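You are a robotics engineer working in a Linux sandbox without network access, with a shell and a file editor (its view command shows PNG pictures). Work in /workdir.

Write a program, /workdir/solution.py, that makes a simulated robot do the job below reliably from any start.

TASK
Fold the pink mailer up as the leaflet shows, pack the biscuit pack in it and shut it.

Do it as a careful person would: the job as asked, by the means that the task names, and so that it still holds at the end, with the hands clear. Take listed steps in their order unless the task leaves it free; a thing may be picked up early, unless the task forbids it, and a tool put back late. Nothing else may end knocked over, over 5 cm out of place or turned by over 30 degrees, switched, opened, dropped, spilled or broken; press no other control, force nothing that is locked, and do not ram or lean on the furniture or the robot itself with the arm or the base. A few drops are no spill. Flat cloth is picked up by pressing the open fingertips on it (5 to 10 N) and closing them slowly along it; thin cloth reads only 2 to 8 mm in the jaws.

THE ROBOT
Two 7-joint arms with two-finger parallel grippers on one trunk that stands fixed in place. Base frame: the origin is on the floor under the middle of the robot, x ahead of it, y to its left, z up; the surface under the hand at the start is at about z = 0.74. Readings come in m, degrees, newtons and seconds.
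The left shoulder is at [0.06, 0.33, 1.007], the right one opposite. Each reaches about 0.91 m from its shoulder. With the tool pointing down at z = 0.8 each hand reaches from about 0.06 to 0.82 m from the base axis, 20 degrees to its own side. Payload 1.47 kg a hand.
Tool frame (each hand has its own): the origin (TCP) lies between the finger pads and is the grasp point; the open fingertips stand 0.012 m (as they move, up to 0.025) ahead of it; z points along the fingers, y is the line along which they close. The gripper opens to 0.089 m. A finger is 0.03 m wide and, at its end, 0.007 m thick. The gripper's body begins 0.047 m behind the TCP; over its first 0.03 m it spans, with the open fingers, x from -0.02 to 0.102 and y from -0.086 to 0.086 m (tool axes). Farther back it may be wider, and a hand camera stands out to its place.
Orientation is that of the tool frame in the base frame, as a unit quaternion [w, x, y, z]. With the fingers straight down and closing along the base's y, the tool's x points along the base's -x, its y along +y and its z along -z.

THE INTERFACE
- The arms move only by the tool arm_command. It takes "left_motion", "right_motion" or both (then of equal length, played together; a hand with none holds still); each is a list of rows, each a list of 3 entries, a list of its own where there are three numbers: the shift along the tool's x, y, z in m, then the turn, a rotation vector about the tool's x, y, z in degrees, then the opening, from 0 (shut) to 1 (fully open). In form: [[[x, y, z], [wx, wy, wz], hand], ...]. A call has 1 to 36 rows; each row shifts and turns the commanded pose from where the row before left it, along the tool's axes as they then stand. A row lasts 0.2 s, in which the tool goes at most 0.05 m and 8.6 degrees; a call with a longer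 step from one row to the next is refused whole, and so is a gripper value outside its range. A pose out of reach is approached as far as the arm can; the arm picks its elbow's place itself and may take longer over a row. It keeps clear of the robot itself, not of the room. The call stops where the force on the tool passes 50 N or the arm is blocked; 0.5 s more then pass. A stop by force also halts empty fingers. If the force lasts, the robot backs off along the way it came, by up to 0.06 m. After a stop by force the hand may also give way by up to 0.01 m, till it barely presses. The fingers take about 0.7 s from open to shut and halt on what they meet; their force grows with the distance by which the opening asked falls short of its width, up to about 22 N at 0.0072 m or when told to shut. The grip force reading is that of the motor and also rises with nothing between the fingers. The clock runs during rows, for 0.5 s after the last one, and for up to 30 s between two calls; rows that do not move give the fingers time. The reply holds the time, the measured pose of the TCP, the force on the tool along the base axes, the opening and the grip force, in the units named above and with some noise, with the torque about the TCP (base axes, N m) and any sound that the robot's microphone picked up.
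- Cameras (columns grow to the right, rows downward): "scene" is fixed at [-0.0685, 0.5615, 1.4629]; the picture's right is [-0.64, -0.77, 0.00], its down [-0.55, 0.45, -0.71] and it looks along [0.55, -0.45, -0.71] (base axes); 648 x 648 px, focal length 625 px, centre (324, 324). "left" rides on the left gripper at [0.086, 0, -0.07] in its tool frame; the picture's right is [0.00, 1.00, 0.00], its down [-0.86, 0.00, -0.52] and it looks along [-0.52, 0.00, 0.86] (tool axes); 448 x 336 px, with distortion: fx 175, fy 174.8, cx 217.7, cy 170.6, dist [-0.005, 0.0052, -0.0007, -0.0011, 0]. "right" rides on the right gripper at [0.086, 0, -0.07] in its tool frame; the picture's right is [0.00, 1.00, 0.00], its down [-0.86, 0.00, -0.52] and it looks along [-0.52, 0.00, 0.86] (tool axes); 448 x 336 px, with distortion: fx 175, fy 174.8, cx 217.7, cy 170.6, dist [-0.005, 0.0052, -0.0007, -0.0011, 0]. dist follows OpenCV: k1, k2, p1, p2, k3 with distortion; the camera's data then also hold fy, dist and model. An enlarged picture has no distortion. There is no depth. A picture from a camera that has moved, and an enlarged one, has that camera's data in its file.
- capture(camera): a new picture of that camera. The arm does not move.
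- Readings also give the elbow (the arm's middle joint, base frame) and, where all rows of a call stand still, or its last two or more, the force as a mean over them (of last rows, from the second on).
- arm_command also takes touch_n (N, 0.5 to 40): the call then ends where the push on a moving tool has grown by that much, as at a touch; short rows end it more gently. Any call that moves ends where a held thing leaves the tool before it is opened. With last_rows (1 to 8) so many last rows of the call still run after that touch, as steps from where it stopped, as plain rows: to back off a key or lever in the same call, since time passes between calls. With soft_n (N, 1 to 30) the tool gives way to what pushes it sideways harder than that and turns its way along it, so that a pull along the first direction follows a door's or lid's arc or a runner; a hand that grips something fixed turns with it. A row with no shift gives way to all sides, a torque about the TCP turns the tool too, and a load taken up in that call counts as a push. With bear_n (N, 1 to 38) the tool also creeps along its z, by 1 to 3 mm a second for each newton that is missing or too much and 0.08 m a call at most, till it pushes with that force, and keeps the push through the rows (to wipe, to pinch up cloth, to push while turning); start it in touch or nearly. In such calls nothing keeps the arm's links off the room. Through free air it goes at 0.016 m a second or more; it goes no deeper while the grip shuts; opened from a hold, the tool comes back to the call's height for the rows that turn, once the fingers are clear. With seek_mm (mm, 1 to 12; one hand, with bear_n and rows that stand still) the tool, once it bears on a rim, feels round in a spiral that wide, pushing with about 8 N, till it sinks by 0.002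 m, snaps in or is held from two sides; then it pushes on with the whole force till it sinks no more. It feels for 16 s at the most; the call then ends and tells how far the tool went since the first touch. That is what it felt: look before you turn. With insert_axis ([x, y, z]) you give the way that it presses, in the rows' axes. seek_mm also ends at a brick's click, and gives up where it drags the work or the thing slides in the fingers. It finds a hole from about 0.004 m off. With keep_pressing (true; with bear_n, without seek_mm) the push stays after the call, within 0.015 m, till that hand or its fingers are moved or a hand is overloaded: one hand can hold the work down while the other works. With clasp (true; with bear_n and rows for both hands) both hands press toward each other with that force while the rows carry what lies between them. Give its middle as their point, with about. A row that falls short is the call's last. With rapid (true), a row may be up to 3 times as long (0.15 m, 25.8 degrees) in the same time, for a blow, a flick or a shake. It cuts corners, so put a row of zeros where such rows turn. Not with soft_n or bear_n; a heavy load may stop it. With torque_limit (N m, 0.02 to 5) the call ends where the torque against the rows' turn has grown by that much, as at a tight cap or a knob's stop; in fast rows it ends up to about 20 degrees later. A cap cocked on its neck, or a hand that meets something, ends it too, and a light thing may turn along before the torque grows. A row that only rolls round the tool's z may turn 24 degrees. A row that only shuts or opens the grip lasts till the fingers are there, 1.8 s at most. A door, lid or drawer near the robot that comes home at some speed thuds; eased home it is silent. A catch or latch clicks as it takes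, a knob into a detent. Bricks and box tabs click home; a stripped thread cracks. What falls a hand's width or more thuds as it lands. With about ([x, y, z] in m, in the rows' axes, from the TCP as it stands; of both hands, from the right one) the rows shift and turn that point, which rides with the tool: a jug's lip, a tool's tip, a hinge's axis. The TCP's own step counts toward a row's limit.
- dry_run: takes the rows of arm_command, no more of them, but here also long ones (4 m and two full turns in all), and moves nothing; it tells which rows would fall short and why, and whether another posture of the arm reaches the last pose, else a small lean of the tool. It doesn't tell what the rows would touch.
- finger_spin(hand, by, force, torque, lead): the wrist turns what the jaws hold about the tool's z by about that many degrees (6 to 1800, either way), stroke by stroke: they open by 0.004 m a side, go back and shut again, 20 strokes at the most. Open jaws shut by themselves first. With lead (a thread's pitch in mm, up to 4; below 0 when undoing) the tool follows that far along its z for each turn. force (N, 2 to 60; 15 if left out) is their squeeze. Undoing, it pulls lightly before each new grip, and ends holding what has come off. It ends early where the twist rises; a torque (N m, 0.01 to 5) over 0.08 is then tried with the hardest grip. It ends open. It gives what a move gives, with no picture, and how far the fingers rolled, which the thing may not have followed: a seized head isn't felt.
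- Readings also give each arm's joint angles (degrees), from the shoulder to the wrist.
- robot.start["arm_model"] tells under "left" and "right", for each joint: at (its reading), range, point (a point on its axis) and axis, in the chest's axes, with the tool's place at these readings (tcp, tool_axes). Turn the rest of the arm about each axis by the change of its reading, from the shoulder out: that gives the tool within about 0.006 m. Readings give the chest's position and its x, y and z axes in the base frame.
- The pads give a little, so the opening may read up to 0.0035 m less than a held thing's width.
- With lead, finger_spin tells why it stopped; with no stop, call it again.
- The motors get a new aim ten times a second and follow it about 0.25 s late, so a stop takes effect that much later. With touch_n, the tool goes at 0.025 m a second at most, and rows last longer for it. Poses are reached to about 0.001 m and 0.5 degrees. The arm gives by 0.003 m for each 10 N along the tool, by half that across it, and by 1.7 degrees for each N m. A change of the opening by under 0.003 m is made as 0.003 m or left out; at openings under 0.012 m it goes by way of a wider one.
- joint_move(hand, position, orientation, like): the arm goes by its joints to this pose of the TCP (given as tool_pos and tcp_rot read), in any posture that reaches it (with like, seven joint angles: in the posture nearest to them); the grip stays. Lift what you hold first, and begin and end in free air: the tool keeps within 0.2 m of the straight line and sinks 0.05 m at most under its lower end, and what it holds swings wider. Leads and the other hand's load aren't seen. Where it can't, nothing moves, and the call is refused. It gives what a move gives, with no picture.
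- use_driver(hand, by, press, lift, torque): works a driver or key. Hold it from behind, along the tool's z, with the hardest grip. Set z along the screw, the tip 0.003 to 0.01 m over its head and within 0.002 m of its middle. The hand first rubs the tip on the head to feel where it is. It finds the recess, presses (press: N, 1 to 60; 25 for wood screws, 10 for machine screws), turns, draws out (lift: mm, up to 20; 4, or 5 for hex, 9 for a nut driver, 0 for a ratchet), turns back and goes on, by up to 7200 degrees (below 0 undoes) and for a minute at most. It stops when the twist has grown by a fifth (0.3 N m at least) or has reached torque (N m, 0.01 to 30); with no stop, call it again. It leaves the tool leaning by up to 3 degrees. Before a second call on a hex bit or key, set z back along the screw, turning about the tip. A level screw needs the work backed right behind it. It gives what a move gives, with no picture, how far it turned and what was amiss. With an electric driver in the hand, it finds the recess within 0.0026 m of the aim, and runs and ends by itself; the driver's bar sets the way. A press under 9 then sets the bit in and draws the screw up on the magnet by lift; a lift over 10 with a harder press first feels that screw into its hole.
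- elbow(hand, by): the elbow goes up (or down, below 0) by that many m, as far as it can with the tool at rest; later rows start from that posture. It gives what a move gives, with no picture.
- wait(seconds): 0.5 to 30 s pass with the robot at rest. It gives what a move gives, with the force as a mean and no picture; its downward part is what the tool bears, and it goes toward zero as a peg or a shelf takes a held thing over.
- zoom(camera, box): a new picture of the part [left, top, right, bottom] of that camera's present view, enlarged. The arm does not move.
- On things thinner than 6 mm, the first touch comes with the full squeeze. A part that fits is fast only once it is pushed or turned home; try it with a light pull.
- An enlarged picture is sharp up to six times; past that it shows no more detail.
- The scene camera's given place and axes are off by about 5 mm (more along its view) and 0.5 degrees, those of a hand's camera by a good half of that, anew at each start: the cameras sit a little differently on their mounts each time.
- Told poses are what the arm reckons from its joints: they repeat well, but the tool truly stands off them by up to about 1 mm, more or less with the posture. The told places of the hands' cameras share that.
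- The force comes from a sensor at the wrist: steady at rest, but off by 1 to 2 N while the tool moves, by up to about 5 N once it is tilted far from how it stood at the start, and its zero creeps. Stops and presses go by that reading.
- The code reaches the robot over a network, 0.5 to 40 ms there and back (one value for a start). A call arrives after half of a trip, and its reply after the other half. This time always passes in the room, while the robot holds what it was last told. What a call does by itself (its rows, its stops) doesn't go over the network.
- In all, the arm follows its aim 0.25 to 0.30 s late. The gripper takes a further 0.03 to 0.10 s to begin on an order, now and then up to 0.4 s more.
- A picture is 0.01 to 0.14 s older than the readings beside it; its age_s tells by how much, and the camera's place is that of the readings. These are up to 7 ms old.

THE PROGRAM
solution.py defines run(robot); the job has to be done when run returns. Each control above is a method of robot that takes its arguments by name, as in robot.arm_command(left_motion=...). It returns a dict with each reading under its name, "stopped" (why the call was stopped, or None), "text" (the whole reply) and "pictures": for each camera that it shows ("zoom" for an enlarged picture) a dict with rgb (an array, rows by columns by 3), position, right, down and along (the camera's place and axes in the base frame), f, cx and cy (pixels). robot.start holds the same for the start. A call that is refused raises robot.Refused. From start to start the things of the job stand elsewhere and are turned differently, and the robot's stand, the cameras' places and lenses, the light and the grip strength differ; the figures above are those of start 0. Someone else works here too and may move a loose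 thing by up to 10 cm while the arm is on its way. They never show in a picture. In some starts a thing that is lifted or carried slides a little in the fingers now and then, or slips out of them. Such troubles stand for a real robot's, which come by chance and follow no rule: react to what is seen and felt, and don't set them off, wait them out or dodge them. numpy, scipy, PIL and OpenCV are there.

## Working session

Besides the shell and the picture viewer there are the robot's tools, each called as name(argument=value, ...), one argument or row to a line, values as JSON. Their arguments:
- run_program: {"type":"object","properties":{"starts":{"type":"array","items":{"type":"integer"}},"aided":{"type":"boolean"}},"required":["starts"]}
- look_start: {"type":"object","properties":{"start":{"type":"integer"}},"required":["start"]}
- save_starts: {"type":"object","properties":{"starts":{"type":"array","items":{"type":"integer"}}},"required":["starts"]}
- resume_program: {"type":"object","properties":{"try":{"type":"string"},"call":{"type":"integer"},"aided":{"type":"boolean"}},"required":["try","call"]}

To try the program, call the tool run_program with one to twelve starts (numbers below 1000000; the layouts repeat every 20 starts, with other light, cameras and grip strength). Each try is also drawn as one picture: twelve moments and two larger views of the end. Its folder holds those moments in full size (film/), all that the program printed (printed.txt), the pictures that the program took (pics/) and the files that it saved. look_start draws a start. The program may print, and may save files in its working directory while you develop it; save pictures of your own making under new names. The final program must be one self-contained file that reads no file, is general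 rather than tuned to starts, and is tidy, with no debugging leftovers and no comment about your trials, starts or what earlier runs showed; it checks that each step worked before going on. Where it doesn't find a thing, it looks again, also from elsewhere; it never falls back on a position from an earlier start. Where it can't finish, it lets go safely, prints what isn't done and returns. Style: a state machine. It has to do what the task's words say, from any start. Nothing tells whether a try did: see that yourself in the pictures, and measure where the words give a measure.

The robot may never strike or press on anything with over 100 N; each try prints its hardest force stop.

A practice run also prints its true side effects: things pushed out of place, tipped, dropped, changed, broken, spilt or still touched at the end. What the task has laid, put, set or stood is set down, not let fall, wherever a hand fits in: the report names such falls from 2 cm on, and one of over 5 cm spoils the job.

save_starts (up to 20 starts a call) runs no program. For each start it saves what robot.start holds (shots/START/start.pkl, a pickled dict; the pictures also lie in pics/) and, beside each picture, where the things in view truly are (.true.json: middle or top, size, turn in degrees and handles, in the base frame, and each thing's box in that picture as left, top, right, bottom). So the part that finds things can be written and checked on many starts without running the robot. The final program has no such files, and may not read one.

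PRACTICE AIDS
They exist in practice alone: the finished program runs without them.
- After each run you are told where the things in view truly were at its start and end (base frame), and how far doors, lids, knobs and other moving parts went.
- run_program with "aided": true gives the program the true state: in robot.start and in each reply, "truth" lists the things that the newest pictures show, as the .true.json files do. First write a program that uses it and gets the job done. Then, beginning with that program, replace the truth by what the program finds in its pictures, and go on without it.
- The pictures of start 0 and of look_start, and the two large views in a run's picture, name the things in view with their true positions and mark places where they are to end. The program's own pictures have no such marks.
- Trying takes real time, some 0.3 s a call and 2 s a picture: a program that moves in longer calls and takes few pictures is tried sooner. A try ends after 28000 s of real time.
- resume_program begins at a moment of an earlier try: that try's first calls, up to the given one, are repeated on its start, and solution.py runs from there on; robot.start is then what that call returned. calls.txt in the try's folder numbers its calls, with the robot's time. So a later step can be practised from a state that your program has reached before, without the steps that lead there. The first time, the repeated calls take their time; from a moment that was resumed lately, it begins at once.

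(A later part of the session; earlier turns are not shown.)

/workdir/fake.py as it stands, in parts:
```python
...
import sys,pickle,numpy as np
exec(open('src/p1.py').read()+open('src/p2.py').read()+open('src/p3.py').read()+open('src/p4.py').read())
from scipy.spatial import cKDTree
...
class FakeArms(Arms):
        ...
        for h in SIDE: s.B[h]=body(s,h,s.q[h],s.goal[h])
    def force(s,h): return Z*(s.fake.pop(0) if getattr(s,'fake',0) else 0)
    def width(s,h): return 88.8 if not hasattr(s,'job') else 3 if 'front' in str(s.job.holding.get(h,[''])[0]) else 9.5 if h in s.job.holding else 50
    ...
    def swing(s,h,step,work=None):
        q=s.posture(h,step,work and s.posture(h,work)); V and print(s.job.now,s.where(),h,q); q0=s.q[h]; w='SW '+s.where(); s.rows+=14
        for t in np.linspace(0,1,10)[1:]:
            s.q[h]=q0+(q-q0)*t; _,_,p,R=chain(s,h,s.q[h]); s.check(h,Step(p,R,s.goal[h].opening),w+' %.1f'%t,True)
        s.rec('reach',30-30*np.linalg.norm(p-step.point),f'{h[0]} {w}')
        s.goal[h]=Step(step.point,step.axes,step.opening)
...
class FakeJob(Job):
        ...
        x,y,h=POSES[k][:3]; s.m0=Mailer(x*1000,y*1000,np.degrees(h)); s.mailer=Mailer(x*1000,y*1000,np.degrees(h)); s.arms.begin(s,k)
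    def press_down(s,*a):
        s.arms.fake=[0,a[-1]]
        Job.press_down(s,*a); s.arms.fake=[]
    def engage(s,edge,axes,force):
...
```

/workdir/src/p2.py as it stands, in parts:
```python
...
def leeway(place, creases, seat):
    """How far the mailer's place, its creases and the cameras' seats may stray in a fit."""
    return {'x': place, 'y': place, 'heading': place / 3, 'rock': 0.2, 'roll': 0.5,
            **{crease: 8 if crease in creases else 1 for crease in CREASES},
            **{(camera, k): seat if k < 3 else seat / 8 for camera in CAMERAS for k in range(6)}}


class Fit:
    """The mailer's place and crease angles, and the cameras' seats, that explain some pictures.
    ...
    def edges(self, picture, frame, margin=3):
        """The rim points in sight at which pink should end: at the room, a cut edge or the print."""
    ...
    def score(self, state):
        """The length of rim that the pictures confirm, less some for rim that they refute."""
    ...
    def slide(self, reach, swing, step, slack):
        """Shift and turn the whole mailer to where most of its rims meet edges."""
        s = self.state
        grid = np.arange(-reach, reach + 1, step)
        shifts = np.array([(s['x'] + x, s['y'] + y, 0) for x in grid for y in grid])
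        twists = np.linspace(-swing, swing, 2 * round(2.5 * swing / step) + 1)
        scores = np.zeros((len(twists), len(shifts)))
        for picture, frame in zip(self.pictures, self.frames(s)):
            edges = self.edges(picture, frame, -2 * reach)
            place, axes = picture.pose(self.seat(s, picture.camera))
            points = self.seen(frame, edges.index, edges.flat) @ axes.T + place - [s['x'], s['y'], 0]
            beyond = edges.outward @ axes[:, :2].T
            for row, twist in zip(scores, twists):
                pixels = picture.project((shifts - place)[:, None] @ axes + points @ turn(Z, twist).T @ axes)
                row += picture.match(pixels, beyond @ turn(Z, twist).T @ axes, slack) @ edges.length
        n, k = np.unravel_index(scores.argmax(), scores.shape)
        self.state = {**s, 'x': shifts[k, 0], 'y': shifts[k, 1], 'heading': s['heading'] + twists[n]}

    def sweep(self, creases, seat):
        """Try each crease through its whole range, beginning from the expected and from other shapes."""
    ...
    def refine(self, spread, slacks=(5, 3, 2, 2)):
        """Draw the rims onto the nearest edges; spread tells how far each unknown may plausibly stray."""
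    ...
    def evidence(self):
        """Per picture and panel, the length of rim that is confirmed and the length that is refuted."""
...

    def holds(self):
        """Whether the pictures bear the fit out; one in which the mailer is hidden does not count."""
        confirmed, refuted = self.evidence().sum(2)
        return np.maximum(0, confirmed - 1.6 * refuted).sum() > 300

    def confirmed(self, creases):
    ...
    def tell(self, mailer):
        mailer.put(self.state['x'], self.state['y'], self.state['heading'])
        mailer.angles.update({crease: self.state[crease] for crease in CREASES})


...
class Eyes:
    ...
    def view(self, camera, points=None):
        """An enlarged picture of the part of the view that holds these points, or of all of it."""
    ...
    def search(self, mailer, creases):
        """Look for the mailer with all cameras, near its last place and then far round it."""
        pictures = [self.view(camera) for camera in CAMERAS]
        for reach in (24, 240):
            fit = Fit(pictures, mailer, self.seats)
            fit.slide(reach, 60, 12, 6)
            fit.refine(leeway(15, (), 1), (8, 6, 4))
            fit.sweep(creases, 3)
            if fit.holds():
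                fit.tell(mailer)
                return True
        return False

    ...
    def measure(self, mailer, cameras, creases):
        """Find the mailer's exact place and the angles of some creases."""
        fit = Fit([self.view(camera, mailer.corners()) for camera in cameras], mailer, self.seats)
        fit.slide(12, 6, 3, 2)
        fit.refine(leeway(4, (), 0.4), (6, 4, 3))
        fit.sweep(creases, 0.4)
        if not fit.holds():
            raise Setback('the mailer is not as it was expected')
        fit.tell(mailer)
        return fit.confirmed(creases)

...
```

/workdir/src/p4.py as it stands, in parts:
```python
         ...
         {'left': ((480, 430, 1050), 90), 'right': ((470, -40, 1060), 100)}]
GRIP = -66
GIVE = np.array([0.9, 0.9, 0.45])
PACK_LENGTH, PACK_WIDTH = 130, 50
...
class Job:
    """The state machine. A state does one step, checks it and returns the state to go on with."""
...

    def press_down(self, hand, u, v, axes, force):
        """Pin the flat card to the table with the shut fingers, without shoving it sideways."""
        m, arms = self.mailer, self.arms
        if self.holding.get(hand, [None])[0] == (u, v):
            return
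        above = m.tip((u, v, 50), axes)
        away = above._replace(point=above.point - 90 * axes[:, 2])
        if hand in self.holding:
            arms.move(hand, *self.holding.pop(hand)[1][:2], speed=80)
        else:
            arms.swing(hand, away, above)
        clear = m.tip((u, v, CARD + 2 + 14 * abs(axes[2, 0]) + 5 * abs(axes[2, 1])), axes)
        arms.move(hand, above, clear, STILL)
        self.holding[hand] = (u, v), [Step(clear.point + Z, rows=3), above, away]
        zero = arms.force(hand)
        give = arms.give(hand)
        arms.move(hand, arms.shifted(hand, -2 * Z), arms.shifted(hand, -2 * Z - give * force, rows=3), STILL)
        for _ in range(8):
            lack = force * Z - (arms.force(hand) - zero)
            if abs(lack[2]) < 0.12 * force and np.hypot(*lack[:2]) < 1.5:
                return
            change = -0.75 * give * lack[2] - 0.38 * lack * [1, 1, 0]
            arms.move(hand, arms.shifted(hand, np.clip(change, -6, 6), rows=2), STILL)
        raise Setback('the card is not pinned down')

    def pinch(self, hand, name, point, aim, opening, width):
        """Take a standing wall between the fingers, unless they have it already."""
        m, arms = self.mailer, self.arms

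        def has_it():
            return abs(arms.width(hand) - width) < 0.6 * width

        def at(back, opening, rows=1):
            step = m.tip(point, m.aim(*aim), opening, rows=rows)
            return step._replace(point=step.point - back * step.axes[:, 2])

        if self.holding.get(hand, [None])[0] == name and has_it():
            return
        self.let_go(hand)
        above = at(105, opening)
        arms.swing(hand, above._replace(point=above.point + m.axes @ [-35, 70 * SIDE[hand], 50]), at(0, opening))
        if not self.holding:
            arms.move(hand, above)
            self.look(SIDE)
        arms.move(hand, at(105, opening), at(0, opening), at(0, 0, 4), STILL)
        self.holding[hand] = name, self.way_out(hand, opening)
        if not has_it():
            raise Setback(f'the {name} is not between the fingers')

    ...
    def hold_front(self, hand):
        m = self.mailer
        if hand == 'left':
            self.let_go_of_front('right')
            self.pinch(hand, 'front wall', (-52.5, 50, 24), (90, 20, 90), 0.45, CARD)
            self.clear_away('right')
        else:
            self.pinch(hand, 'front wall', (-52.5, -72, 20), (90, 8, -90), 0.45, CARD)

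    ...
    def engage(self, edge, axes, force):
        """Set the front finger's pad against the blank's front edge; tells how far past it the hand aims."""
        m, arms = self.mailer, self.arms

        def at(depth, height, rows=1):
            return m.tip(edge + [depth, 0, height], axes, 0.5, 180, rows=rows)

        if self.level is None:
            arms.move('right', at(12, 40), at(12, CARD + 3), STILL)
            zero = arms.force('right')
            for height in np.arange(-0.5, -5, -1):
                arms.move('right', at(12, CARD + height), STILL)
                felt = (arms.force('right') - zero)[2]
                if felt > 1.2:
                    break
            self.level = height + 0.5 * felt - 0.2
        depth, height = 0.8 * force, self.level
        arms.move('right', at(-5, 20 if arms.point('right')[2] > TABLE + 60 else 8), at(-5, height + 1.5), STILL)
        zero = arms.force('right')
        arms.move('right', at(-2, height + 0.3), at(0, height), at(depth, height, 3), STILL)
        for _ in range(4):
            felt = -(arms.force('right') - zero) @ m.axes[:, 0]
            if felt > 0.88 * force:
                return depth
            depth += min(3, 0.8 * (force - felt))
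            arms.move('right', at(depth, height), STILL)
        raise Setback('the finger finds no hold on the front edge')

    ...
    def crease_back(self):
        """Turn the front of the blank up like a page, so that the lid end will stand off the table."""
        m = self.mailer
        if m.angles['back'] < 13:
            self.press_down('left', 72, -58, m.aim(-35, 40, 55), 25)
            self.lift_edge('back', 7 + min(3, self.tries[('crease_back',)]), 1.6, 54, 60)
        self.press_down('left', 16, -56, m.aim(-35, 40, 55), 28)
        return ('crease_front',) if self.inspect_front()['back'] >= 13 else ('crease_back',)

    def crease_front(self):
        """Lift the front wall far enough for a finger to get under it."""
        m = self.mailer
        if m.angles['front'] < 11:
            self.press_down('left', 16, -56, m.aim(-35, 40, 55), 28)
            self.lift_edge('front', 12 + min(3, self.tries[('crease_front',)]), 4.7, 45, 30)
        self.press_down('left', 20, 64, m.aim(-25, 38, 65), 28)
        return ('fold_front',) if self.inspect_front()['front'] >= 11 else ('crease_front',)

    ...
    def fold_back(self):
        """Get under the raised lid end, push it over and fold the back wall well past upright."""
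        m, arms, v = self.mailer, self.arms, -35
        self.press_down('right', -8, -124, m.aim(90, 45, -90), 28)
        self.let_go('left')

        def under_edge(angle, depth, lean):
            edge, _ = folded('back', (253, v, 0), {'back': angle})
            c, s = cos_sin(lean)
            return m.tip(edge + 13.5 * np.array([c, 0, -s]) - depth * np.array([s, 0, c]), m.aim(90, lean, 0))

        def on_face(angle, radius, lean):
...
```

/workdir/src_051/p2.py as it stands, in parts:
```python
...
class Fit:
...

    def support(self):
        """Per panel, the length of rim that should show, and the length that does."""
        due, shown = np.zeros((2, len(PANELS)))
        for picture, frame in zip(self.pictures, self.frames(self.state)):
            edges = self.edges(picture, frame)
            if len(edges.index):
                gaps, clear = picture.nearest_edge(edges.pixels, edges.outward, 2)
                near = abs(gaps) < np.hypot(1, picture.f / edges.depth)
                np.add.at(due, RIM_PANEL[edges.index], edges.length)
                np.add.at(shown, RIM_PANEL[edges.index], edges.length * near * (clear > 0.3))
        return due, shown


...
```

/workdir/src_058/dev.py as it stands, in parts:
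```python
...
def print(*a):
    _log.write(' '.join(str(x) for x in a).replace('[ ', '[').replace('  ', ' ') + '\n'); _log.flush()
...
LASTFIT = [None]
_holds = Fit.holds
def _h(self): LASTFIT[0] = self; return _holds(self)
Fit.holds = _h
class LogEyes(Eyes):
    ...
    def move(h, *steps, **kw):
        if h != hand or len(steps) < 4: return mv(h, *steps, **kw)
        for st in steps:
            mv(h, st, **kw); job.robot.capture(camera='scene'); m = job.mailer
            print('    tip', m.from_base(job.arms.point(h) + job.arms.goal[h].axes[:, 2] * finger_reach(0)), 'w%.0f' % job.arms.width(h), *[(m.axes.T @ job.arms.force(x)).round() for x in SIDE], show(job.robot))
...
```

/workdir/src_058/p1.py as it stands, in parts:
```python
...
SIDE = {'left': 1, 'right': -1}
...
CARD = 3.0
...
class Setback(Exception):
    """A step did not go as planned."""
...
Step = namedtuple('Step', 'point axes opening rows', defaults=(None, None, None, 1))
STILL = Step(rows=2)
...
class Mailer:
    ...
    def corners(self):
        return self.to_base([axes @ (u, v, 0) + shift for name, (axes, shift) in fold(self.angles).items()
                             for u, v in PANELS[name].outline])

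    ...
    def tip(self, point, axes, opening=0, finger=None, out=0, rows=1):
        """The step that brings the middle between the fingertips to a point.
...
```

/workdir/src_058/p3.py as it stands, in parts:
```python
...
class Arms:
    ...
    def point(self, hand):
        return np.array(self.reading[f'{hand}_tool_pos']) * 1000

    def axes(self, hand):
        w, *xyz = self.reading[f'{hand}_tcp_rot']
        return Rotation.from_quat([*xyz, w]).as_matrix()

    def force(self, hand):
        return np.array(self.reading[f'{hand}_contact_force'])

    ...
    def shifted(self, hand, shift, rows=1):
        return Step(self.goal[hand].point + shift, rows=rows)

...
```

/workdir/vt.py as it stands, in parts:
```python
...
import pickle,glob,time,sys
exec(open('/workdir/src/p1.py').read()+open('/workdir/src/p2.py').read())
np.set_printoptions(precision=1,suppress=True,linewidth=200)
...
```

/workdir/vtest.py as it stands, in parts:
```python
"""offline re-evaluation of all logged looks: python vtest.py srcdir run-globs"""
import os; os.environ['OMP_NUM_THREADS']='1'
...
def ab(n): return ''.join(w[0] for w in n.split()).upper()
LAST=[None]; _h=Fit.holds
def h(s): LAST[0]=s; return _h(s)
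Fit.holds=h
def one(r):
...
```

```bash
cd /workdir && python - <<'E'
s=open('src/p2.py').read()
s=s.replace('''    def holds(self):
        """Whether the pictures bear the fit out; one in which the mailer is hidden does not count."""
        confirmed, refuted = self.evidence().sum(2)
        return np.maximum(0, confirmed - 1.6 * refuted).sum() > 300
''','''    def support(self):
        """How well the pictures bear the fit out; one in which the mailer is hidden does not count."""
        confirmed, refuted = self.evidence().sum(2)
        return np.maximum(0, confirmed - 1.6 * refuted).sum()
''')
s=s.replace("""            if fit.holds():
                fit.tell(mailer)
                return True""","""            if fit.support() > 300:
                fit.tell(mailer)
                return True""")
old=s[s.index("        fit = Fit([self.view(camera, mailer.corners()) for camera in cameras], mailer, self.seats)"):s.index("            raise Setback('the mailer is not as it was expected')")]
new='''        pictures = [self.view(camera, mailer.corners()) for camera in cameras]
        fits = [Fit(pictures, mailer, self.seats) for _ in range(2)]
        if fits[1].slide(12, 6, 3, 2) < 4:
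            del fits[1]
        for fit in fits:
            fit.refine(leeway(4, (), 0.4), (6, 4, 3))
            fit.sweep(creases, 0.4)
        fit = max(fits, key=lambda fit: fit.score(fit.state))
        if fit.support() < 150:
'''
s=s.replace(old,new)
s=s.replace('''        """Shift and turn the whole mailer to where most of its rims meet edges."""''','''        """Shift and turn the whole mailer to where most of its rims meet edges; tells how far that was."""''')
s=s.replace("""'heading': s['heading'] + twists[n]}
""","""'heading': s['heading'] + twists[n]}
        return np.linalg.norm([*shifts[k, :2] - [s['x'], s['y']], 2 * twists[n]])
""")
open('src/p2.py','w').write(s)
s=open('src/dev.py').read()
s=s.replace("_holds = Fit.holds","_holds = Fit.support").replace("Fit.holds = _h","Fit.support = _h")
s+='''
def rowwise(job, hand, when):
    """play row by row and log both hands"""
    pl = job.arms.play
    def play(tracks, **k):
        if not when(): return pl(tracks, **k)
        for i in range(len(next(iter(tracks.values())))):
            stop = pl({h: t[i:i + 1] for h, t in tracks.items()}, **k); a = job.arms; m = job.mailer
            print('   row', i, *[x for h in SIDE for x in (h[0], m.axes.T @ (a.point(h) - a.goal[h].point), (m.axes.T @ a.force(h)).round(), np.round(a.reading[h + '_joint angles']).astype(int))])
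            if stop: return stop
    job.arms.play = play
'''
open('src/dev.py','w').write(s)
s=open('vtest.py').read()
s=s.replace("_h=Fit.holds","_h=Fit.support").replace("Fit.holds=h","Fit.support=h")
open('vtest.py','w').write(s)
E
sed -n 56,62p runs/060_start128/calls.txt; ./B 'VERBOSE=1' 'RESUME="/workdir/runs/060_start128/s056.pkl"' 'STOP_AT=lambda s,j: s[0]=="fold_front" or j.tries[s]>1' 'def HOOK(job):
    pl=job.arms.play
    def play(t,**k):
        s=pl(t,**k); a=job.arms; m=job.mailer
        print("   after",job.robot.n,*[x for h in SIDE for x in (h[0], m.axes.T @ (a.point(h) - a.goal[h].point), (m.axes.T @ a.force(h)).round(), np.round(a.reading[h + "_joint angles"]).astype(int))])
        if s or job.robot.n>61: print(a.reading["text"][:900]); raise SystemExit
    job.arms.play=play'
```

```text
56 89.1 s zoom
57 90.1 s zoom
58 90.2 s zoom
59 92.9 s arm_command
60 94.5 s arm_command
61 97.1 s arm_command
62 99.7 s joint_move
```

resume_program(
  try="060_start128",
  call=56,
  aided=true,
)

```text
start 128: the program ran to its end; ended at 94 s after 4 calls; force stops 1, the hardest at 50 N; side effects: mailer is still touched; picture: runs/061_start128/film.png
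truly, at the start (base frame, m): pink mailer middle [0.312, 0.044, 0.741], turned -94.0 degrees; biscuit pack middle [0.453, -0.262, 0.75], turned -165.0 degrees; pink mailer inside top [0.316, 0.044, 0.743], turned -94.0 degrees; pink mailer right lid wing middle [0.462, -0.067, 0.741], turned to 0.0 degrees (shut 90.0, open 0.0); pink mailer left lid wing middle [0.475, 0.135, 0.741], turned to 0.0 degrees (shut 90.0, open 0.0); pink mailer left back ear middle [0.397, 0.152, 0.741], turned to 0.0 degrees (shut 90.0, open 0.0); pink mailer right inner wall middle [0.3, -0.134, 0.741], turned to 0.0 degrees (shut 90.0, open 0.0); pink mailer right back ear middle [0.382, -0.073, 0.741], turned to 0.0 degrees (shut 90.0, open 0.0); pink mailer lid middle [0.468, 0.034, 0.741], turned to -0.0 degrees (shut 90.0, open 0.0); pink mailer back wall middle [0.391, 0.039, 0.741], turned to -0.0 degrees (shut 90.0, open 0.0); pink mailer right wall top middle [0.302, -0.105, 0.741], turned to 0.0 degrees (shut 90.0, open 0.0); pink mailer left outer wall middle [0.32, 0.164, 0.741], turned to -0.0 degrees (shut 90.0, open 0.0); pink mailer tuck flap middle [0.541, 0.029, 0.741], turned to -0.0 degrees (shut 90.0, open 0.0); pink mailer left wall top middle [0.322, 0.194, 0.741], turned to 0.0 degrees (shut 90.0, open 0.0); pink mailer right outer wall middle [0.304, -0.075, 0.741], turned to -0.0 degrees (shut 90.0, open 0.0); tea towel middle [0.62, -0.477, 0.761], its own corners [[0.642, -0.392, 0.741], [0.565, -0.499, 0.741], [0.573, -0.562, 0.755], [0.71, -0.421, 0.741]], 23% lying open
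truly, at the end (base frame, m): pink mailer middle [0.313, 0.045, 0.741], turned -92.0 degrees; biscuit pack middle [0.453, -0.262, 0.75], turned -165.0 degrees; pink mailer inside top [0.317, 0.045, 0.743], turned -92.0 degrees; pink mailer right front ear middle [0.231, -0.065, 0.742], turned to 0.1 degrees (shut 90.0, open 0.0); pink mailer back wall middle [0.391, 0.043, 0.75], turned to 18.3 degrees (shut 90.0, open 0.0); pink mailer front wall middle [0.234, 0.048, 0.742], turned to 0.6 degrees (shut 90.0, open 0.0); pink mailer right outer wall middle [0.309, -0.075, 0.742], turned to 0.5 degrees (shut 90.0, open 0.0); pink mailer right back ear middle [0.385, -0.07, 0.75], turned to 0.6 degrees (shut 90.0, open 0.0); pink mailer right wall top middle [0.308, -0.105, 0.742], turned to -0.0 degrees (shut 90.0, open 0.0); pink mailer lid middle [0.464, 0.04, 0.774], turned to -0.1 degrees (shut 90.0, open 0.0); pink mailer right inner wall middle [0.307, -0.134, 0.742], turned to -0.0 degrees (shut 90.0, open 0.0); pink mailer right lid wing middle [0.461, -0.061, 0.774], turned to 0.3 degrees (shut 90.0, open 0.0); pink mailer left back ear middle [0.393, 0.155, 0.749], turned to 0.1 degrees (shut 90.0, open 0.0); pink mailer left outer wall middle [0.317, 0.165, 0.742], turned to 0.7 degrees (shut 90.0, open 0.0); pink mailer left front ear middle [0.239, 0.16, 0.742], turned to -0.0 degrees (shut 90.0, open 0.0); pink mailer left lid wing middle [0.468, 0.141, 0.774], turned to 0.1 degrees (shut 90.0, open 0.0)
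truly, parts that move: pink mailer right lid wing turns from 90 (shut) to 0 (open) degrees: 0 at the start, 0 to 0.3 on the way, 0.3 at the end; pink mailer left lid wing turns from 90 (shut) to 0 (open) degrees: 0 at the start, 0 to 0.1 on the way, 0.1 at the end; pink mailer left back ear turns from 90 (shut) to 0 (open) degrees: 0 at the start, 0 to 0.1 on the way, 0.1 at the end; pink mailer right inner wall turns from 90 (shut) to 0 (open) degrees: 0 at the start, 0 to 0 on the way, -0 at the end; pink mailer right back ear turns from 90 (shut) to 0 (open) degrees: 0 at the start, -0.3 to 0.6 on the way, 0.6 at the end; pink mailer lid turns from 90 (shut) to 0 (open) degrees: -0 at the start, -0.1 to 0.2 on the way, -0.1 at the end; pink mailer back wall turns from 90 (shut) to 0 (open) degrees: -0 at the start, -0 to 50.5 on the way, 18.3 at the end; pink mailer right wall top turns from 90 (shut) to 0 (open) degrees: 0 at the start, 0 to 0 on the way, -0 at the end
```

```bash
cd /workdir && cat runs/$(ls runs | tail -1)/log.txt | cut -c1-420
```

```text
== crease_front call 56 t=89
 look 58 310 45 -3 e[0.2 0.6 0.9] 1219/406 F=1+1 B=18+0
  after 59 l [5.2 -2.9 13.1] [-1. -1. 28.] [26 20  8 134 58 45 -53] r [-0.5 -0.2 0.2] [0. 0. 0.] [60  2  4 156 -19 21 -6]
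 STOP 60 stopped in row 7 (left hand): the force on the tool passed its limit at 50 N (the readings are from after the 
  after 60 l [6.4 -2.3 13.2] [-1. 0. 3.] [26 20  9 134 58 46 -53] r [-7.1 0.2 -0. ] [-0. 0. 1.] [58  3  4 155 -16 21 -10]
clock: 93.7
left_tool_pos: [0.3349, 0.0016, 0.764]
left_tcp_rot: [0.329, 0.887, -0.306, -0.104]
left_contact_force: [-0.8, 0.5, 3.3]
left_mean force: [1.73, 2.56, 33.77]
left_wrist_torque: [-0.03, 0.09, -0.05]
left_width: 0.0
left_gripper_force: 0.0
left_joint angles: [26.2, 20.2, 8.6, 134.0, 58.5, 45.5, -53.3]
left_elbow: [0.191, 0.257, 1.2639]
right_tool_pos: [0.2252, -0.0171, 0.7668]
right_tcp_rot: [0.039, 0.716, 0.696, 0.037]
right_contact_force: [-0.4, 0.2, 0.7]
right_mean force: [-13.85, 0.04, 4.17]
right_wrist_torque: [-0.03, 0.05, 0.01]
right_width: 0.0448
right_gripper_force: 0.1
right_joint angles: [58.5, 2.7, 4.3, 154.7, -16.5, 20.9, -10.2]
right_elbow: [0.091, -0.2722, 1.2969]
right joints allow a turn about the tool's z of: [180.0, -160.0]
chest position: [0.0002, -0.0001, 1.0069]
chest axes: [[1.0, 0.0, -0.0002], [0.0, 1.0, 0.0], [0.0002, 0.0, 1.0]]
stops so far: 1, the har
end t=94 313 45 -2 t0 B=18
```

```bash
cd /workdir && ./B 'RESUME="/workdir/runs/060_start128/s056.pkl"' 'STOP_AT=lambda s,j: s[0]=="fold_front" or j.tries[s]>1' 'def HOOK(job):
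    rowwise(job,"right",lambda: 59<=job.robot.n<84)
    def pd(*a):
        if job.robot.n>60: job.robot.capture(camera="scene"); raise SystemExit
    job.press_down=pd'
```

```text
(no output)
```

resume_program(
  try="060_start128",
  call=56,
  aided=true,
)

```text
start 128: the program ran to its end; ended at 114 s after 32 calls; force stops 0; side effects: mailer is still touched; picture: runs/062_start128/film.png
truly, at the start (base frame, m): pink mailer middle [0.312, 0.044, 0.741], turned -94.0 degrees; biscuit pack middle [0.453, -0.262, 0.75], turned -165.0 degrees; pink mailer inside top [0.316, 0.044, 0.743], turned -94.0 degrees; pink mailer right lid wing middle [0.462, -0.067, 0.741], turned to 0.0 degrees (shut 90.0, open 0.0); pink mailer left lid wing middle [0.475, 0.135, 0.741], turned to 0.0 degrees (shut 90.0, open 0.0); pink mailer left back ear middle [0.397, 0.152, 0.741], turned to 0.0 degrees (shut 90.0, open 0.0); pink mailer right inner wall middle [0.3, -0.134, 0.741], turned to 0.0 degrees (shut 90.0, open 0.0); pink mailer right back ear middle [0.382, -0.073, 0.741], turned to 0.0 degrees (shut 90.0, open 0.0); pink mailer lid middle [0.468, 0.034, 0.741], turned to -0.0 degrees (shut 90.0, open 0.0); pink mailer back wall middle [0.391, 0.039, 0.741], turned to -0.0 degrees (shut 90.0, open 0.0); pink mailer right wall top middle [0.302, -0.105, 0.741], turned to 0.0 degrees (shut 90.0, open 0.0); pink mailer left outer wall middle [0.32, 0.164, 0.741], turned to -0.0 degrees (shut 90.0, open 0.0); pink mailer tuck flap middle [0.541, 0.029, 0.741], turned to -0.0 degrees (shut 90.0, open 0.0); pink mailer left wall top middle [0.322, 0.194, 0.741], turned to 0.0 degrees (shut 90.0, open 0.0); pink mailer right outer wall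 middle [0.304, -0.075, 0.741], turned to -0.0 degrees (shut 90.0, open 0.0); tea towel middle [0.62, -0.477, 0.761], its own corners [[0.642, -0.392, 0.741], [0.565, -0.499, 0.741], [0.573, -0.562, 0.755], [0.71, -0.421, 0.741]], 23% lying open
truly, at the end (base frame, m): pink mailer middle [0.314, 0.045, 0.741], turned -92.0 degrees; biscuit pack middle [0.453, -0.262, 0.75], turned -165.0 degrees; pink mailer inside top [0.318, 0.044, 0.743], turned -92.0 degrees; pink mailer back wall middle [0.391, 0.042, 0.75], turned to 18.3 degrees (shut 90.0, open 0.0); pink mailer right outer wall middle [0.31, -0.075, 0.742], turned to 0.7 degrees (shut 90.0, open 0.0); pink mailer right back ear middle [0.386, -0.07, 0.75], turned to 0.5 degrees (shut 90.0, open 0.0); pink mailer front wall middle [0.236, 0.047, 0.75], turned to 19.3 degrees (shut 90.0, open 0.0); pink mailer right wall top middle [0.309, -0.105, 0.742], turned to -0.0 degrees (shut 90.0, open 0.0); pink mailer right front ear middle [0.234, -0.066, 0.75], turned to 0.1 degrees (shut 90.0, open 0.0); pink mailer lid middle [0.465, 0.04, 0.774], turned to 0.0 degrees (shut 90.0, open 0.0); pink mailer right lid wing middle [0.462, -0.061, 0.775], turned to 0.3 degrees (shut 90.0, open 0.0); pink mailer right inner wall middle [0.308, -0.134, 0.743], turned to -0.0 degrees (shut 90.0, open 0.0); pink mailer left back ear middle [0.393, 0.155, 0.749], turned to 0.1 degrees (shut 90.0, open 0.0); pink mailer left outer wall middle [0.317, 0.165, 0.742], turned to 0.8 degrees (shut 90.0, open 0.0); pink mailer left front ear middle [0.241, 0.159, 0.75], turned to -0.0 degrees (shut 90.0, open 0.0); pink mailer left lid wing middle [0.468, 0.141, 0.774], turned to 0.1 degrees (shut 90.0, open 0.0)
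truly, parts that move: pink mailer right lid wing turns from 90 (shut) to 0 (open) degrees: 0 at the start, 0 to 0.3 on the way, 0.3 at the end; pink mailer left lid wing turns from 90 (shut) to 0 (open) degrees: 0 at the start, 0 to 0.1 on the way, 0.1 at the end; pink mailer left back ear turns from 90 (shut) to 0 (open) degrees: 0 at the start, 0 to 0.1 on the way, 0.1 at the end; pink mailer right inner wall turns from 90 (shut) to 0 (open) degrees: 0 at the start, 0 to 0 on the way, -0 at the end; pink mailer right back ear turns from 90 (shut) to 0 (open) degrees: 0 at the start, 0 to 0.6 on the way, 0.5 at the end; pink mailer lid turns from 90 (shut) to 0 (open) degrees: -0 at the start, -0 to -0 on the way, 0 at the end; pink mailer back wall turns from 90 (shut) to 0 (open) degrees: -0 at the start, -0 to 18.4 on the way, 18.3 at the end; pink mailer right wall top turns from 90 (shut) to 0 (open) degrees: 0 at the start, 0 to 0 on the way, -0 at the end
```

```bash
cd /workdir && cat runs/$(ls runs | tail -1)/log.txt | cut -c1-200 | head -34
```

```text
== crease_front call 56 t=89
 look 58 310 45 -3 e[0.3 0.6 0.9] 1224/391 F=1+1 B=18+0
  row 0 l [5.3 -2.8 12.6] [-1. -1. 28.] [26 20  8 134 58 45 -53] r [-0.1 0.2 -0. ] [0. 0. 0.] [60  2  4 155 -19 21 -7]
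  row 1 l [5.3 -2.8 12.6] [-1. -1. 28.] [26 20  8 134 58 45 -53] r [-0.4 0.2 0.5] [-1. -0. 0.] [59  2  4 155 -19 21 -7]
  row 2 l [5.3 -2.8 12.6] [-1. -1. 28.] [26 20  8 134 58 45 -53] r [-3. -0.  0.2] [-6. 1. 0.] [59  2  4 155 -18 21 -8]
  row 3 l [5.7 -2.8 12.6] [0. -1. 28.] [26 20  8 134 58 45 -53] r [-5.2 0.  0.2] [-11.  1.  2.] [59  3  4 155 -17 21 -9]
  row 4 l [6.8 -2.6 13. ] [2. -1. 27.] [26 20  8 134 59 45 -53] r [-6.5 -0.6 -0.3] [-14. -1.  5.] [58  3  4 155 -16 21 -10]
  row 5 l [6.8 -2.6 13. ] [2. -1. 27.] [26 20  8 134 59 45 -53] r [-6.5 -0.6 -0.3] [-14. -2.  4.] [58  3  4 155 -16 21 -10]
  row 6 l [6.9 -2.6 13. ] [2. -1. 26.] [26 20  8 134 58 45 -53] r [-6.4 -0.6 -0.3] [-14. -1.  4.] [58  3  4 155 -16 21 -10]
  row 0 l [7.6 -2.6 12.8] [3. -1. 26.] [26 20  8 134 59 45 -53] r [-5.9 -1.4 -1.6] [-12. -0. -0.] [58  2  4 155 -17 21 -10]
  row 1 l [7.8 -2.6 12.8] [3. -1. 26.] [26 20  8 134 59 45 -53] r [-5.7 -1.4 -2. ] [-12.  0. -1.] [58  2  4 155 -17 22 -10]
  row 2 l [7.9 -2.6 12.8] [4. -1. 26.] [26 20  8 134 59 45 -53] r [-5.8 -1.4 -2. ] [-12. -1. -0.] [58  1  4 155 -16 22 -11]
  row 3 l [8.1 -2.6 12.8] [4. -1. 25.] [26 20  8 134 59 45 -53] r [-6. -1.8 -2.5] [-13. -0. -1.] [58  1  4 155 -16 23 -12]
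  row 4 l [8.1 -2.6 12.8] [4. -1. 25.] [26 20  8 134 59 45 -53] r [-6.1 -1.7 -2.6] [-12. -1. -2.] [58  0  4 154 -15 24 -12]
  row 5 l [8.4 -2.8 12.9] [4. -2. 25.] [26 20  8 134 59 45 -53] r [-5.9 -1.8 -2.7] [-13.  1. -2.] [58  0  4 154 -15 24 -12]
  row 6 l [8.5 -2.7 12.9] [4. -2. 25.] [26 20  8 134 59 45 -53] r [-6.3 -1.8 -2.6] [-12. -1. -1.] [58  0  4 154 -14 25 -13]
  row 7 l [8.6 -2.7 12.9] [5. -2. 25.] [26 20  8 134 59 45 -53] r [-6.4 -1.8 -2.4] [-12. -1. -0.] [58 -1  4 154 -14 25 -13]
  row 8 l [8.6 -2.7 13. ] [5. -1. 25.] [26 20  8 134 59 45 -53] r [-6.4 -1.8 -2.3] [-13. -1.  0.] [58 -1  4 154 -14 26 -14]
  row 9 l [8.7 -2.6 13. ] [5. -2. 25.] [26 20  8 134 59 45 -53] r [-6.1 -1.9 -2.1] [-13. -1.  1.] [58 -2  4 154 -13 26 -15]
  row 10 l [8.7 -2.6 13. ] [5. -2. 25.] [26 20  8 134 59 45 -53] r [-6.3 -1.9 -1.4] [-12. -1.  1.] [58 -2  4 154 -13 26 -15]
  row 11 l [8.8 -2.6 13. ] [5. -2. 25.] [26 20  8 134 59 45 -53] r [-6.2 -1.8 -1.5] [-13. -2.  3.] [58 -2  4 154 -13 27 -16]
  row 12 l [8.8 -2.6 13. ] [5. -2. 25.] [26 20  8 134 58 45 -53] r [-6.2 -1.6 -1.4] [-13. -3.  3.] [58 -3  4 153 -12 27 -16]
  row 13 l [8.8 -2.5 13. ] [5. -1. 25.] [26 20  8 134 58 45 -53] r [-5.8 -1.8 -0.4] [-13. -3.  4.] [58 -3  4 153 -12 28 -17]
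  row 14 l [8.9 -2.5 13. ] [5. -1. 25.] [26 20  8 134 58 45 -53] r [-6.2 -1.9 -0.5] [-12. -3.  4.] [58 -3  4 153 -12 28 -17]
  row 15 l [8.9 -2.5 13. ] [5. -1. 25.] [26 20  8 134 58 45 -53] r [-6.1 -1.9 -0.3] [-12. -3.  4.] [58 -3  4 153 -12 28 -17]
  row 16 l [8.9 -2.5 13. ] [5. -1. 25.] [26 20  8 134 58 45 -53] r [-6. -1.8 -0.3] [-12. -3.  4.] [58 -3  4 153 -12 28 -17]
  row 0 l [8.9 -2.4 13. ] [5. -1. 25.] [26 20  8 134 58 45 -53] r [-3.6 -1.7 -0.6] [-8. -2. 3.] [58 -2  4 154 -13 27 -15]
  row 1 l [9. -2.2 13.1] [5. -1. 25.] [26 20  8 134 58 45 -53] r [-3.5 -1.7 -0.8] [-7. -3. 3.] [58 -2  4 154 -14 26 -14]
  row 2 l [9. -2.2 13.1] [5. -1. 25.] [26 20  8 134 58 45 -53] r [-3.2 -1.8 -0.5] [-7. -3. 2.] [58 -1  4 154 -15 25 -12]
end t=114 314 45 -2 t0 B=18 F=19
```

```bash
cd /workdir && for s in 123 124 132; do echo $s; grep -v "^ jm" runs/060_start$s/log.txt | sed -n '/== fold_wing left/,/== fold_tuck/p' | cut -c1-120; done
```

```text
123
== fold_wing left call 186 t=388
 look 187 402 205 -26 e[-0.6 -0.1 -0.4] 971/134 L=-0+0 LW=0+1
  191 l [0.2 3.4 0.9] w11.2
 look 196 402 205 -26 e[-0.6 -0.5 -0.3] 1026/181 L=-1+0 LW=94+1
== fold_wing right call 196 t=417
 look 203 401 205 -26 e[0.8 -0.7 -0.5] 1044/265 L=-1-0 RW=0+1
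  207 r [0.3 -3.1 -0.2] w12.0
 look 212 401 205 -26 e[1.4 0.3 -0.4] 1146/275 L=-1-2 RW=75+1
== fold_wing right call 212 t=456
 look 213 402 205 -26 e[0.3 0.1 -0.3] 1068/303 L=-1-3 RW=75+1
  217 r [-0.4 -2.1 -0.9] w12.0
 look 222 402 205 -26 e[0.5 -0.4 -0.5] 1119/255 L=-1-3 RW=98+0
== fold_tuck call 222 t=484
124
== fold_wing left call 187 t=393
 look 188 389 204 -27 e[0.1 1.3 0.4] 968/159 L=0+1 LW=0+1
  192 l [0.6 3.9 0.2] w12.8
 look 197 390 204 -27 e[-0.4 0.4 0.1] 1027/212 L=-1+0 LW=93+1
== fold_wing right call 197 t=423
 look 204 389 204 -27 e[1.7 -1.1 -0.1] 1082/225 L=-0-1 RW=0+1
  208 r [0.5 -2.1 -0.9] w12.4
 look 213 389 204 -27 e[2.1 -0.8 -0.2] 1205/237 L=-1-2 RW=94+0
== fold_tuck call 213 t=461
132
== fold_wing left call 184 t=381
 look 185 390 204 -26 e[0.5 -0.1 0.8] 1005/164 L=-0+0 LW=0+1
  189 l [1. 3.5 1. ] w11.2
 look 194 390 204 -26 e[0.5 -0.4 0.8] 1082/204 L=-1-0 LW=94+1
== fold_wing right call 194 t=410
  197 l [-0.8 1.3 0. ] w2.6
 look 201 390 203 -25 e[0.4 0.2 -0.3] 1051/358 L=-1-1 RW=0+0
  205 r [1.5 -3.9 -0.1] w12.5
 look 210 391 203 -25 e[0.2 0.4 -0.3] 1181/370 L=-1-1 RW=94-0
== fold_tuck call 210 t=448
```

```bash
cd /workdir && python - <<'E'
s=open('src/p4.py').read()
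s=s.replace("""GRIP = -66
""","""Pin = namedtuple('Pin', 'hand spot aim force')
PINS = {'back wall': Pin('left', (72, -58), (-35, 40, 55), (4, 0, 25)),
        'base': Pin('left', (16, -56), (-35, 40, 55), (5, 0, 27)),
        'left of base': Pin('left', (20, 64), (-25, 38, 65), (0, 0, 28)),
        'right side': Pin('right', (-8, -124), (90, 45, -90), (0, 0, 28))}
GRIP = -66
""")
old=s[s.index("    def press_down(self"):s.index("    def pinch(self")]
new='''    def pin(self, name):
        """Pin the flat card to the table with the shut fingers, braced against the other hand's push."""
        m, arms = self.mailer, self.arms
        hand, spot, aim, force = PINS[name]
        if self.holding.get(hand, [None])[0] == name:
            return
        axes, force = m.aim(*aim), m.axes @ force
        above = m.tip((*spot, 50), axes)
        away = above._replace(point=above.point - 90 * axes[:, 2])
        if hand in self.holding:
            arms.move(hand, *self.holding.pop(hand)[1][:2], speed=80)
        else:
            arms.swing(hand, away, above)
        clear = m.tip((*spot, CARD + 2 + 14 * abs(axes[2, 0]) + 5 * abs(axes[2, 1])), axes)
        arms.move(hand, above, clear, STILL)
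        self.holding[hand] = name, [Step(clear.point + Z, rows=3), above, away]
        zero, give = arms.force(hand), arms.give(hand)
        arms.move(hand, arms.shifted(hand, -2 * Z), arms.shifted(hand, -2 * Z - 0.9 * give * force[2], rows=4), STILL)
        for _ in range(8):
            lack = force - (arms.force(hand) - zero)
            if abs(lack[2]) < 3 and np.hypot(*lack[:2]) < 1.5:
                return
            change = -0.75 * give * lack[2] - 0.4 * lack * [1, 1, 0]
            arms.move(hand, arms.shifted(hand, np.clip(change, -6, 6), rows=3), STILL)
        raise Setback('the card is not pinned down')

'''
s=s.replace(old,new)
s=s.replace("self.press_down('left', 72, -58, m.aim(-35, 40, 55), 25)","self.pin('back wall')")
s=s.replace("self.press_down('left', 16, -56, m.aim(-35, 40, 55), 28)","self.pin('base')")
s=s.replace("self.press_down('left', 20, 64, m.aim(-25, 38, 65), 28)","self.pin('left of base')")
s=s.replace("self.press_down('right', -8, -124, m.aim(90, 45, -90), 28)","self.pin('right side')")
s=s.replace("at(0, height), at(depth, height, 3), STILL)","at(0, height), at(depth, height, 6), STILL)")
s=s.replace("""        m = self.mailer
        if m.angles['back'] < 13:""","""        if self.mailer.angles['back'] < 13:""").replace("""        m = self.mailer
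        if m.angles['front'] < 11:""","""        if self.mailer.angles['front'] < 11:""")
open('src/p4.py','w').write(s)
s=open('fake.py').read()
s=s.replace("""    def press_down(s,*a):
        s.arms.fake=[0,a[-1]]
        Job.press_down(s,*a); s.arms.fake=[]""","""    def pin(s,name):
        s.arms.fake=[0*Z,s.mailer.axes@PINS[name].force]
        Job.pin(s,name); s.arms.fake=[]""").replace("return Z*(s.fake.pop(0) if getattr(s,'fake',0) else 0)","return s.fake.pop(0) if getattr(s,'fake',0) else 0*Z")
open('fake.py','w').write(s)
E
grep -n press_down src/*.py; ./B 'RESUME="/workdir/runs/060_start123/s196.pkl"' 'STOP_AT=lambda s,j: s[0]=="fold_tuck" or j.tries[s]>1' 'HOOK=lambda job: stepwise(job,"right")'
```

```text
(no output)
```

resume_program(
  try="060_start123",
  call=196,
  aided=true,
)

```text
start 123: the program ran to its end; ended at 467 s after 46 calls; force stops 0; side effects: mailer front is still touched; picture: runs/063_start123/film.png
truly, at the start (base frame, m): pink mailer middle [0.411, 0.172, 0.741], turned -96.0 degrees; biscuit pack middle [0.588, -0.084, 0.75], turned 129.0 degrees; pink mailer inside top [0.415, 0.172, 0.743], turned -96.0 degrees; pink mailer left inner wall middle [0.429, 0.35, 0.741], turned to 0.0 degrees (shut 90.0, open 0.0); pink mailer left wall top middle [0.426, 0.321, 0.741], turned to 0.0 degrees (shut 90.0, open 0.0); pink mailer left back ear middle [0.5, 0.276, 0.741], turned to 0.0 degrees (shut 90.0, open 0.0); pink mailer left outer wall middle [0.423, 0.292, 0.741], turned to -0.0 degrees (shut 90.0, open 0.0); pink mailer left lid wing middle [0.578, 0.257, 0.741], turned to 0.0 degrees (shut 90.0, open 0.0); pink mailer left front ear middle [0.345, 0.292, 0.741], turned to -0.0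 degrees (shut 90.0, open 0.0); pink mailer back wall middle [0.49, 0.164, 0.741], turned to -0.0 degrees (shut 90.0, open 0.0); pink mailer right inner wall middle [0.393, -0.006, 0.741], turned to 0.0 degrees (shut 90.0, open 0.0); pink mailer lid middle [0.567, 0.156, 0.741], turned to -0.0 degrees (shut 90.0, open 0.0); pink mailer right wall top middle [0.396, 0.023, 0.741], turned to 0.0 degrees (shut 90.0, open 0.0); pink mailer front wall middle [0.333, 0.18, 0.741], turned to -0.0 degrees (shut 90.0, open 0.0); pink mailer right back ear middle [0.477, 0.052, 0.741], turned to 0.0 degrees (shut 90.0, open 0.0); pink mailer right outer wall middle [0.399, 0.053, 0.741], turned to -0.0 degrees (shut 90.0, open 0.0)
truly, at the end (base frame, m): pink mailer middle [0.402, 0.205, 0.742], turned -116.0 degrees; biscuit pack middle [0.588, -0.084, 0.75], turned 129.0 degrees; pink mailer inside top [0.405, 0.204, 0.743], turned -116.0 degrees; pink mailer left front ear middle [0.415, 0.299, 0.767], turned to 89.5 degrees (shut 90.0, open 0.0); pink mailer front wall middle [0.355, 0.229, 0.768], turned to 89.9 degrees (shut 90.0, open 0.0); pink mailer left inner wall middle [0.44, 0.283, 0.77], turned to 98.2 degrees (shut 90.0, open 0.0); pink mailer left wall top middle [0.442, 0.286, 0.795], turned to 80.9 degrees (shut 90.0, open 0.0); pink mailer left outer wall middle [0.443, 0.289, 0.768], turned to 89.5 degrees (shut 90.0, open 0.0); pink mailer left back ear middle [0.468, 0.273, 0.767], turned to 89.5 degrees (shut 90.0, open 0.0); pink mailer left lid wing middle [0.468, 0.262, 0.847], turned to 94.2 degrees (shut 90.0, open 0.0); pink mailer back wall middle [0.449, 0.182, 0.768], turned to 89.9 degrees (shut 90.0, open 0.0); pink mailer lid middle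 [0.45, 0.182, 0.846], turned to -0.8 degrees (shut 90.0, open 0.0); pink mailer right front ear middle [0.335, 0.138, 0.767], turned to 89.5 degrees (shut 90.0, open 0.0); pink mailer right inner wall middle [0.363, 0.128, 0.77], turned to 98.4 degrees (shut 90.0, open 0.0); pink mailer right lid wing middle [0.397, 0.118, 0.847], turned to 93.3 degrees (shut 90.0, open 0.0); pink mailer right wall top middle [0.362, 0.124, 0.795], turned to 80.7 degrees (shut 90.0, open 0.0)
truly, parts that move: pink mailer left inner wall turns from 90 (shut) to 0 (open) degrees: 0 at the start, 0 to 109.4 on the way, 98.2 at the end; pink mailer left wall top turns from 90 (shut) to 0 (open) degrees: 0 at the start, 0 to 99.2 on the way, 80.9 at the end; pink mailer left back ear turns from 90 (shut) to 0 (open) degrees: 0 at the start, -39 to 160.7 on the way, 89.5 at the end; pink mailer left outer wall turns from 90 (shut) to 0 (open) degrees: -0 at the start, -0 to 90.5 on the way, 89.5 at the end; pink mailer left lid wing turns from 90 (shut) to 0 (open) degrees: 0 at the start, 0 to 162.3 on the way, 94.2 at the end; pink mailer left front ear turns from 90 (shut) to 0 (open) degrees: -0 at the start, -27.1 to 160.9 on the way, 89.5 at the end; pink mailer back wall turns from 90 (shut) to 0 (open) degrees: -0 at the start, -0 to 151.1 on the way, 89.9 at the end; pink mailer right inner wall turns from 90 (shut) to 0 (open) degrees: 0 at the start, 0 to 109 on the way, 98.4 at the end
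```

```bash
cd /workdir && cat runs/$(ls runs | tail -1)/log.txt | cut -c1-200 | head -34
```

```text
== fold_wing right call 196 t=417
 look 203 402 205 -26 e[0.6 -0.4 -0.5] 1002/262 L=-1-1 RW=0+1
  tip [ 75.4 -120.6  86.9] w60 [-2. -1. 1.] [1. 0. -0.] 400 205 -27 t1 B=91 F=90 LBE=90 LFE=90 LI=98 LO=90 LT=81 LW=94 RBE=90 RFE=90 RI=98 RO=90 RT=81 RW=10
  tip [ 61.9 -117.  84.8] w60 [-3. 1. -0.] [1. -1. 0.] 401 206 -27 t1 RW=20
  tip [ 54.3 -109.4  83.9] w61 [-2. 2. 0.] [1. -2. -1.] 402 206 -26 t1 RW=32
  tip [49.8 -98.6 84.8] w61 [-1. 3. -0.] [1. -3. -1.] 404 206 -26 t1 RW=48
  tip [50.8 -86.  86.8] w61 [-1. 2. -0.] [-0. -3. -1.] 404 206 -26 t1 RW=81
  tip [39.3 -78.4 88.8] w32 [-1. 3. 0.] [0. -2. -1.] 404 206 -26 t0 L=2 RW=110
  tip [40.6 -70.  89.9] w26 [-0. 2. 0.] [-1. -2. -1.] 403 206 -26 t0 RW=129
  tip [44.2 -64.1 89.6] w19 [-1. 3. 0.] [-0. -3. -0.] 403 206 -26 t0 L=-0 RW=145
  tip [48. -58.1 89.5] w12 [-0. 2. 0.] [-1. -2. -0.] 403 206 -26 t0 RW=162
  tip [48.1 -58.1 89.4] w13 [-0. 2. 0.] [-1. -2. -0.] 403 206 -26 t0 
  tip [44.2 -62.8 89.4] w21 [0. 0. 0.] [-1. 0. -0.] 402 205 -26 t0 RW=146
  tip [41. -69.5 89.5] w27 [-0. 0. 0.] [-1. 0. -1.] 402 205 -26 t0 RW=130
  tip [39.2 -77.8 89.5] w31 [-0. 0. 0.] [-0. -1. -1.] 402 205 -26 t0 RW=113
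  tip [52.1 -85.7 87.3] w60 [-0. 0. 0.] [0. 0. -0.] 402 205 -26 t0 RW=94
  tip [51.9 -98.1 86.5] w60 [-1. 0. 0.] [-0. 0. -1.] 402 205 -26 t0 
  tip [ 51.3 -148.5 116.3] w60 [-0. 0. 0.] [-1. 0. -0.] 402 205 -26 t0 
 look 242 402 205 -26 e[0.2 -0.3 -0.7] 1120/287 L=-1-2 RW=93-0
== fold_tuck call 242 t=467
end t=467 402 205 -26 t0 
```

```bash
cd /workdir && ./B 'VERBOSE=1' 'STOP_AT=lambda s,j: s[0]=="fold_back"'
```

```text
(no output)
```

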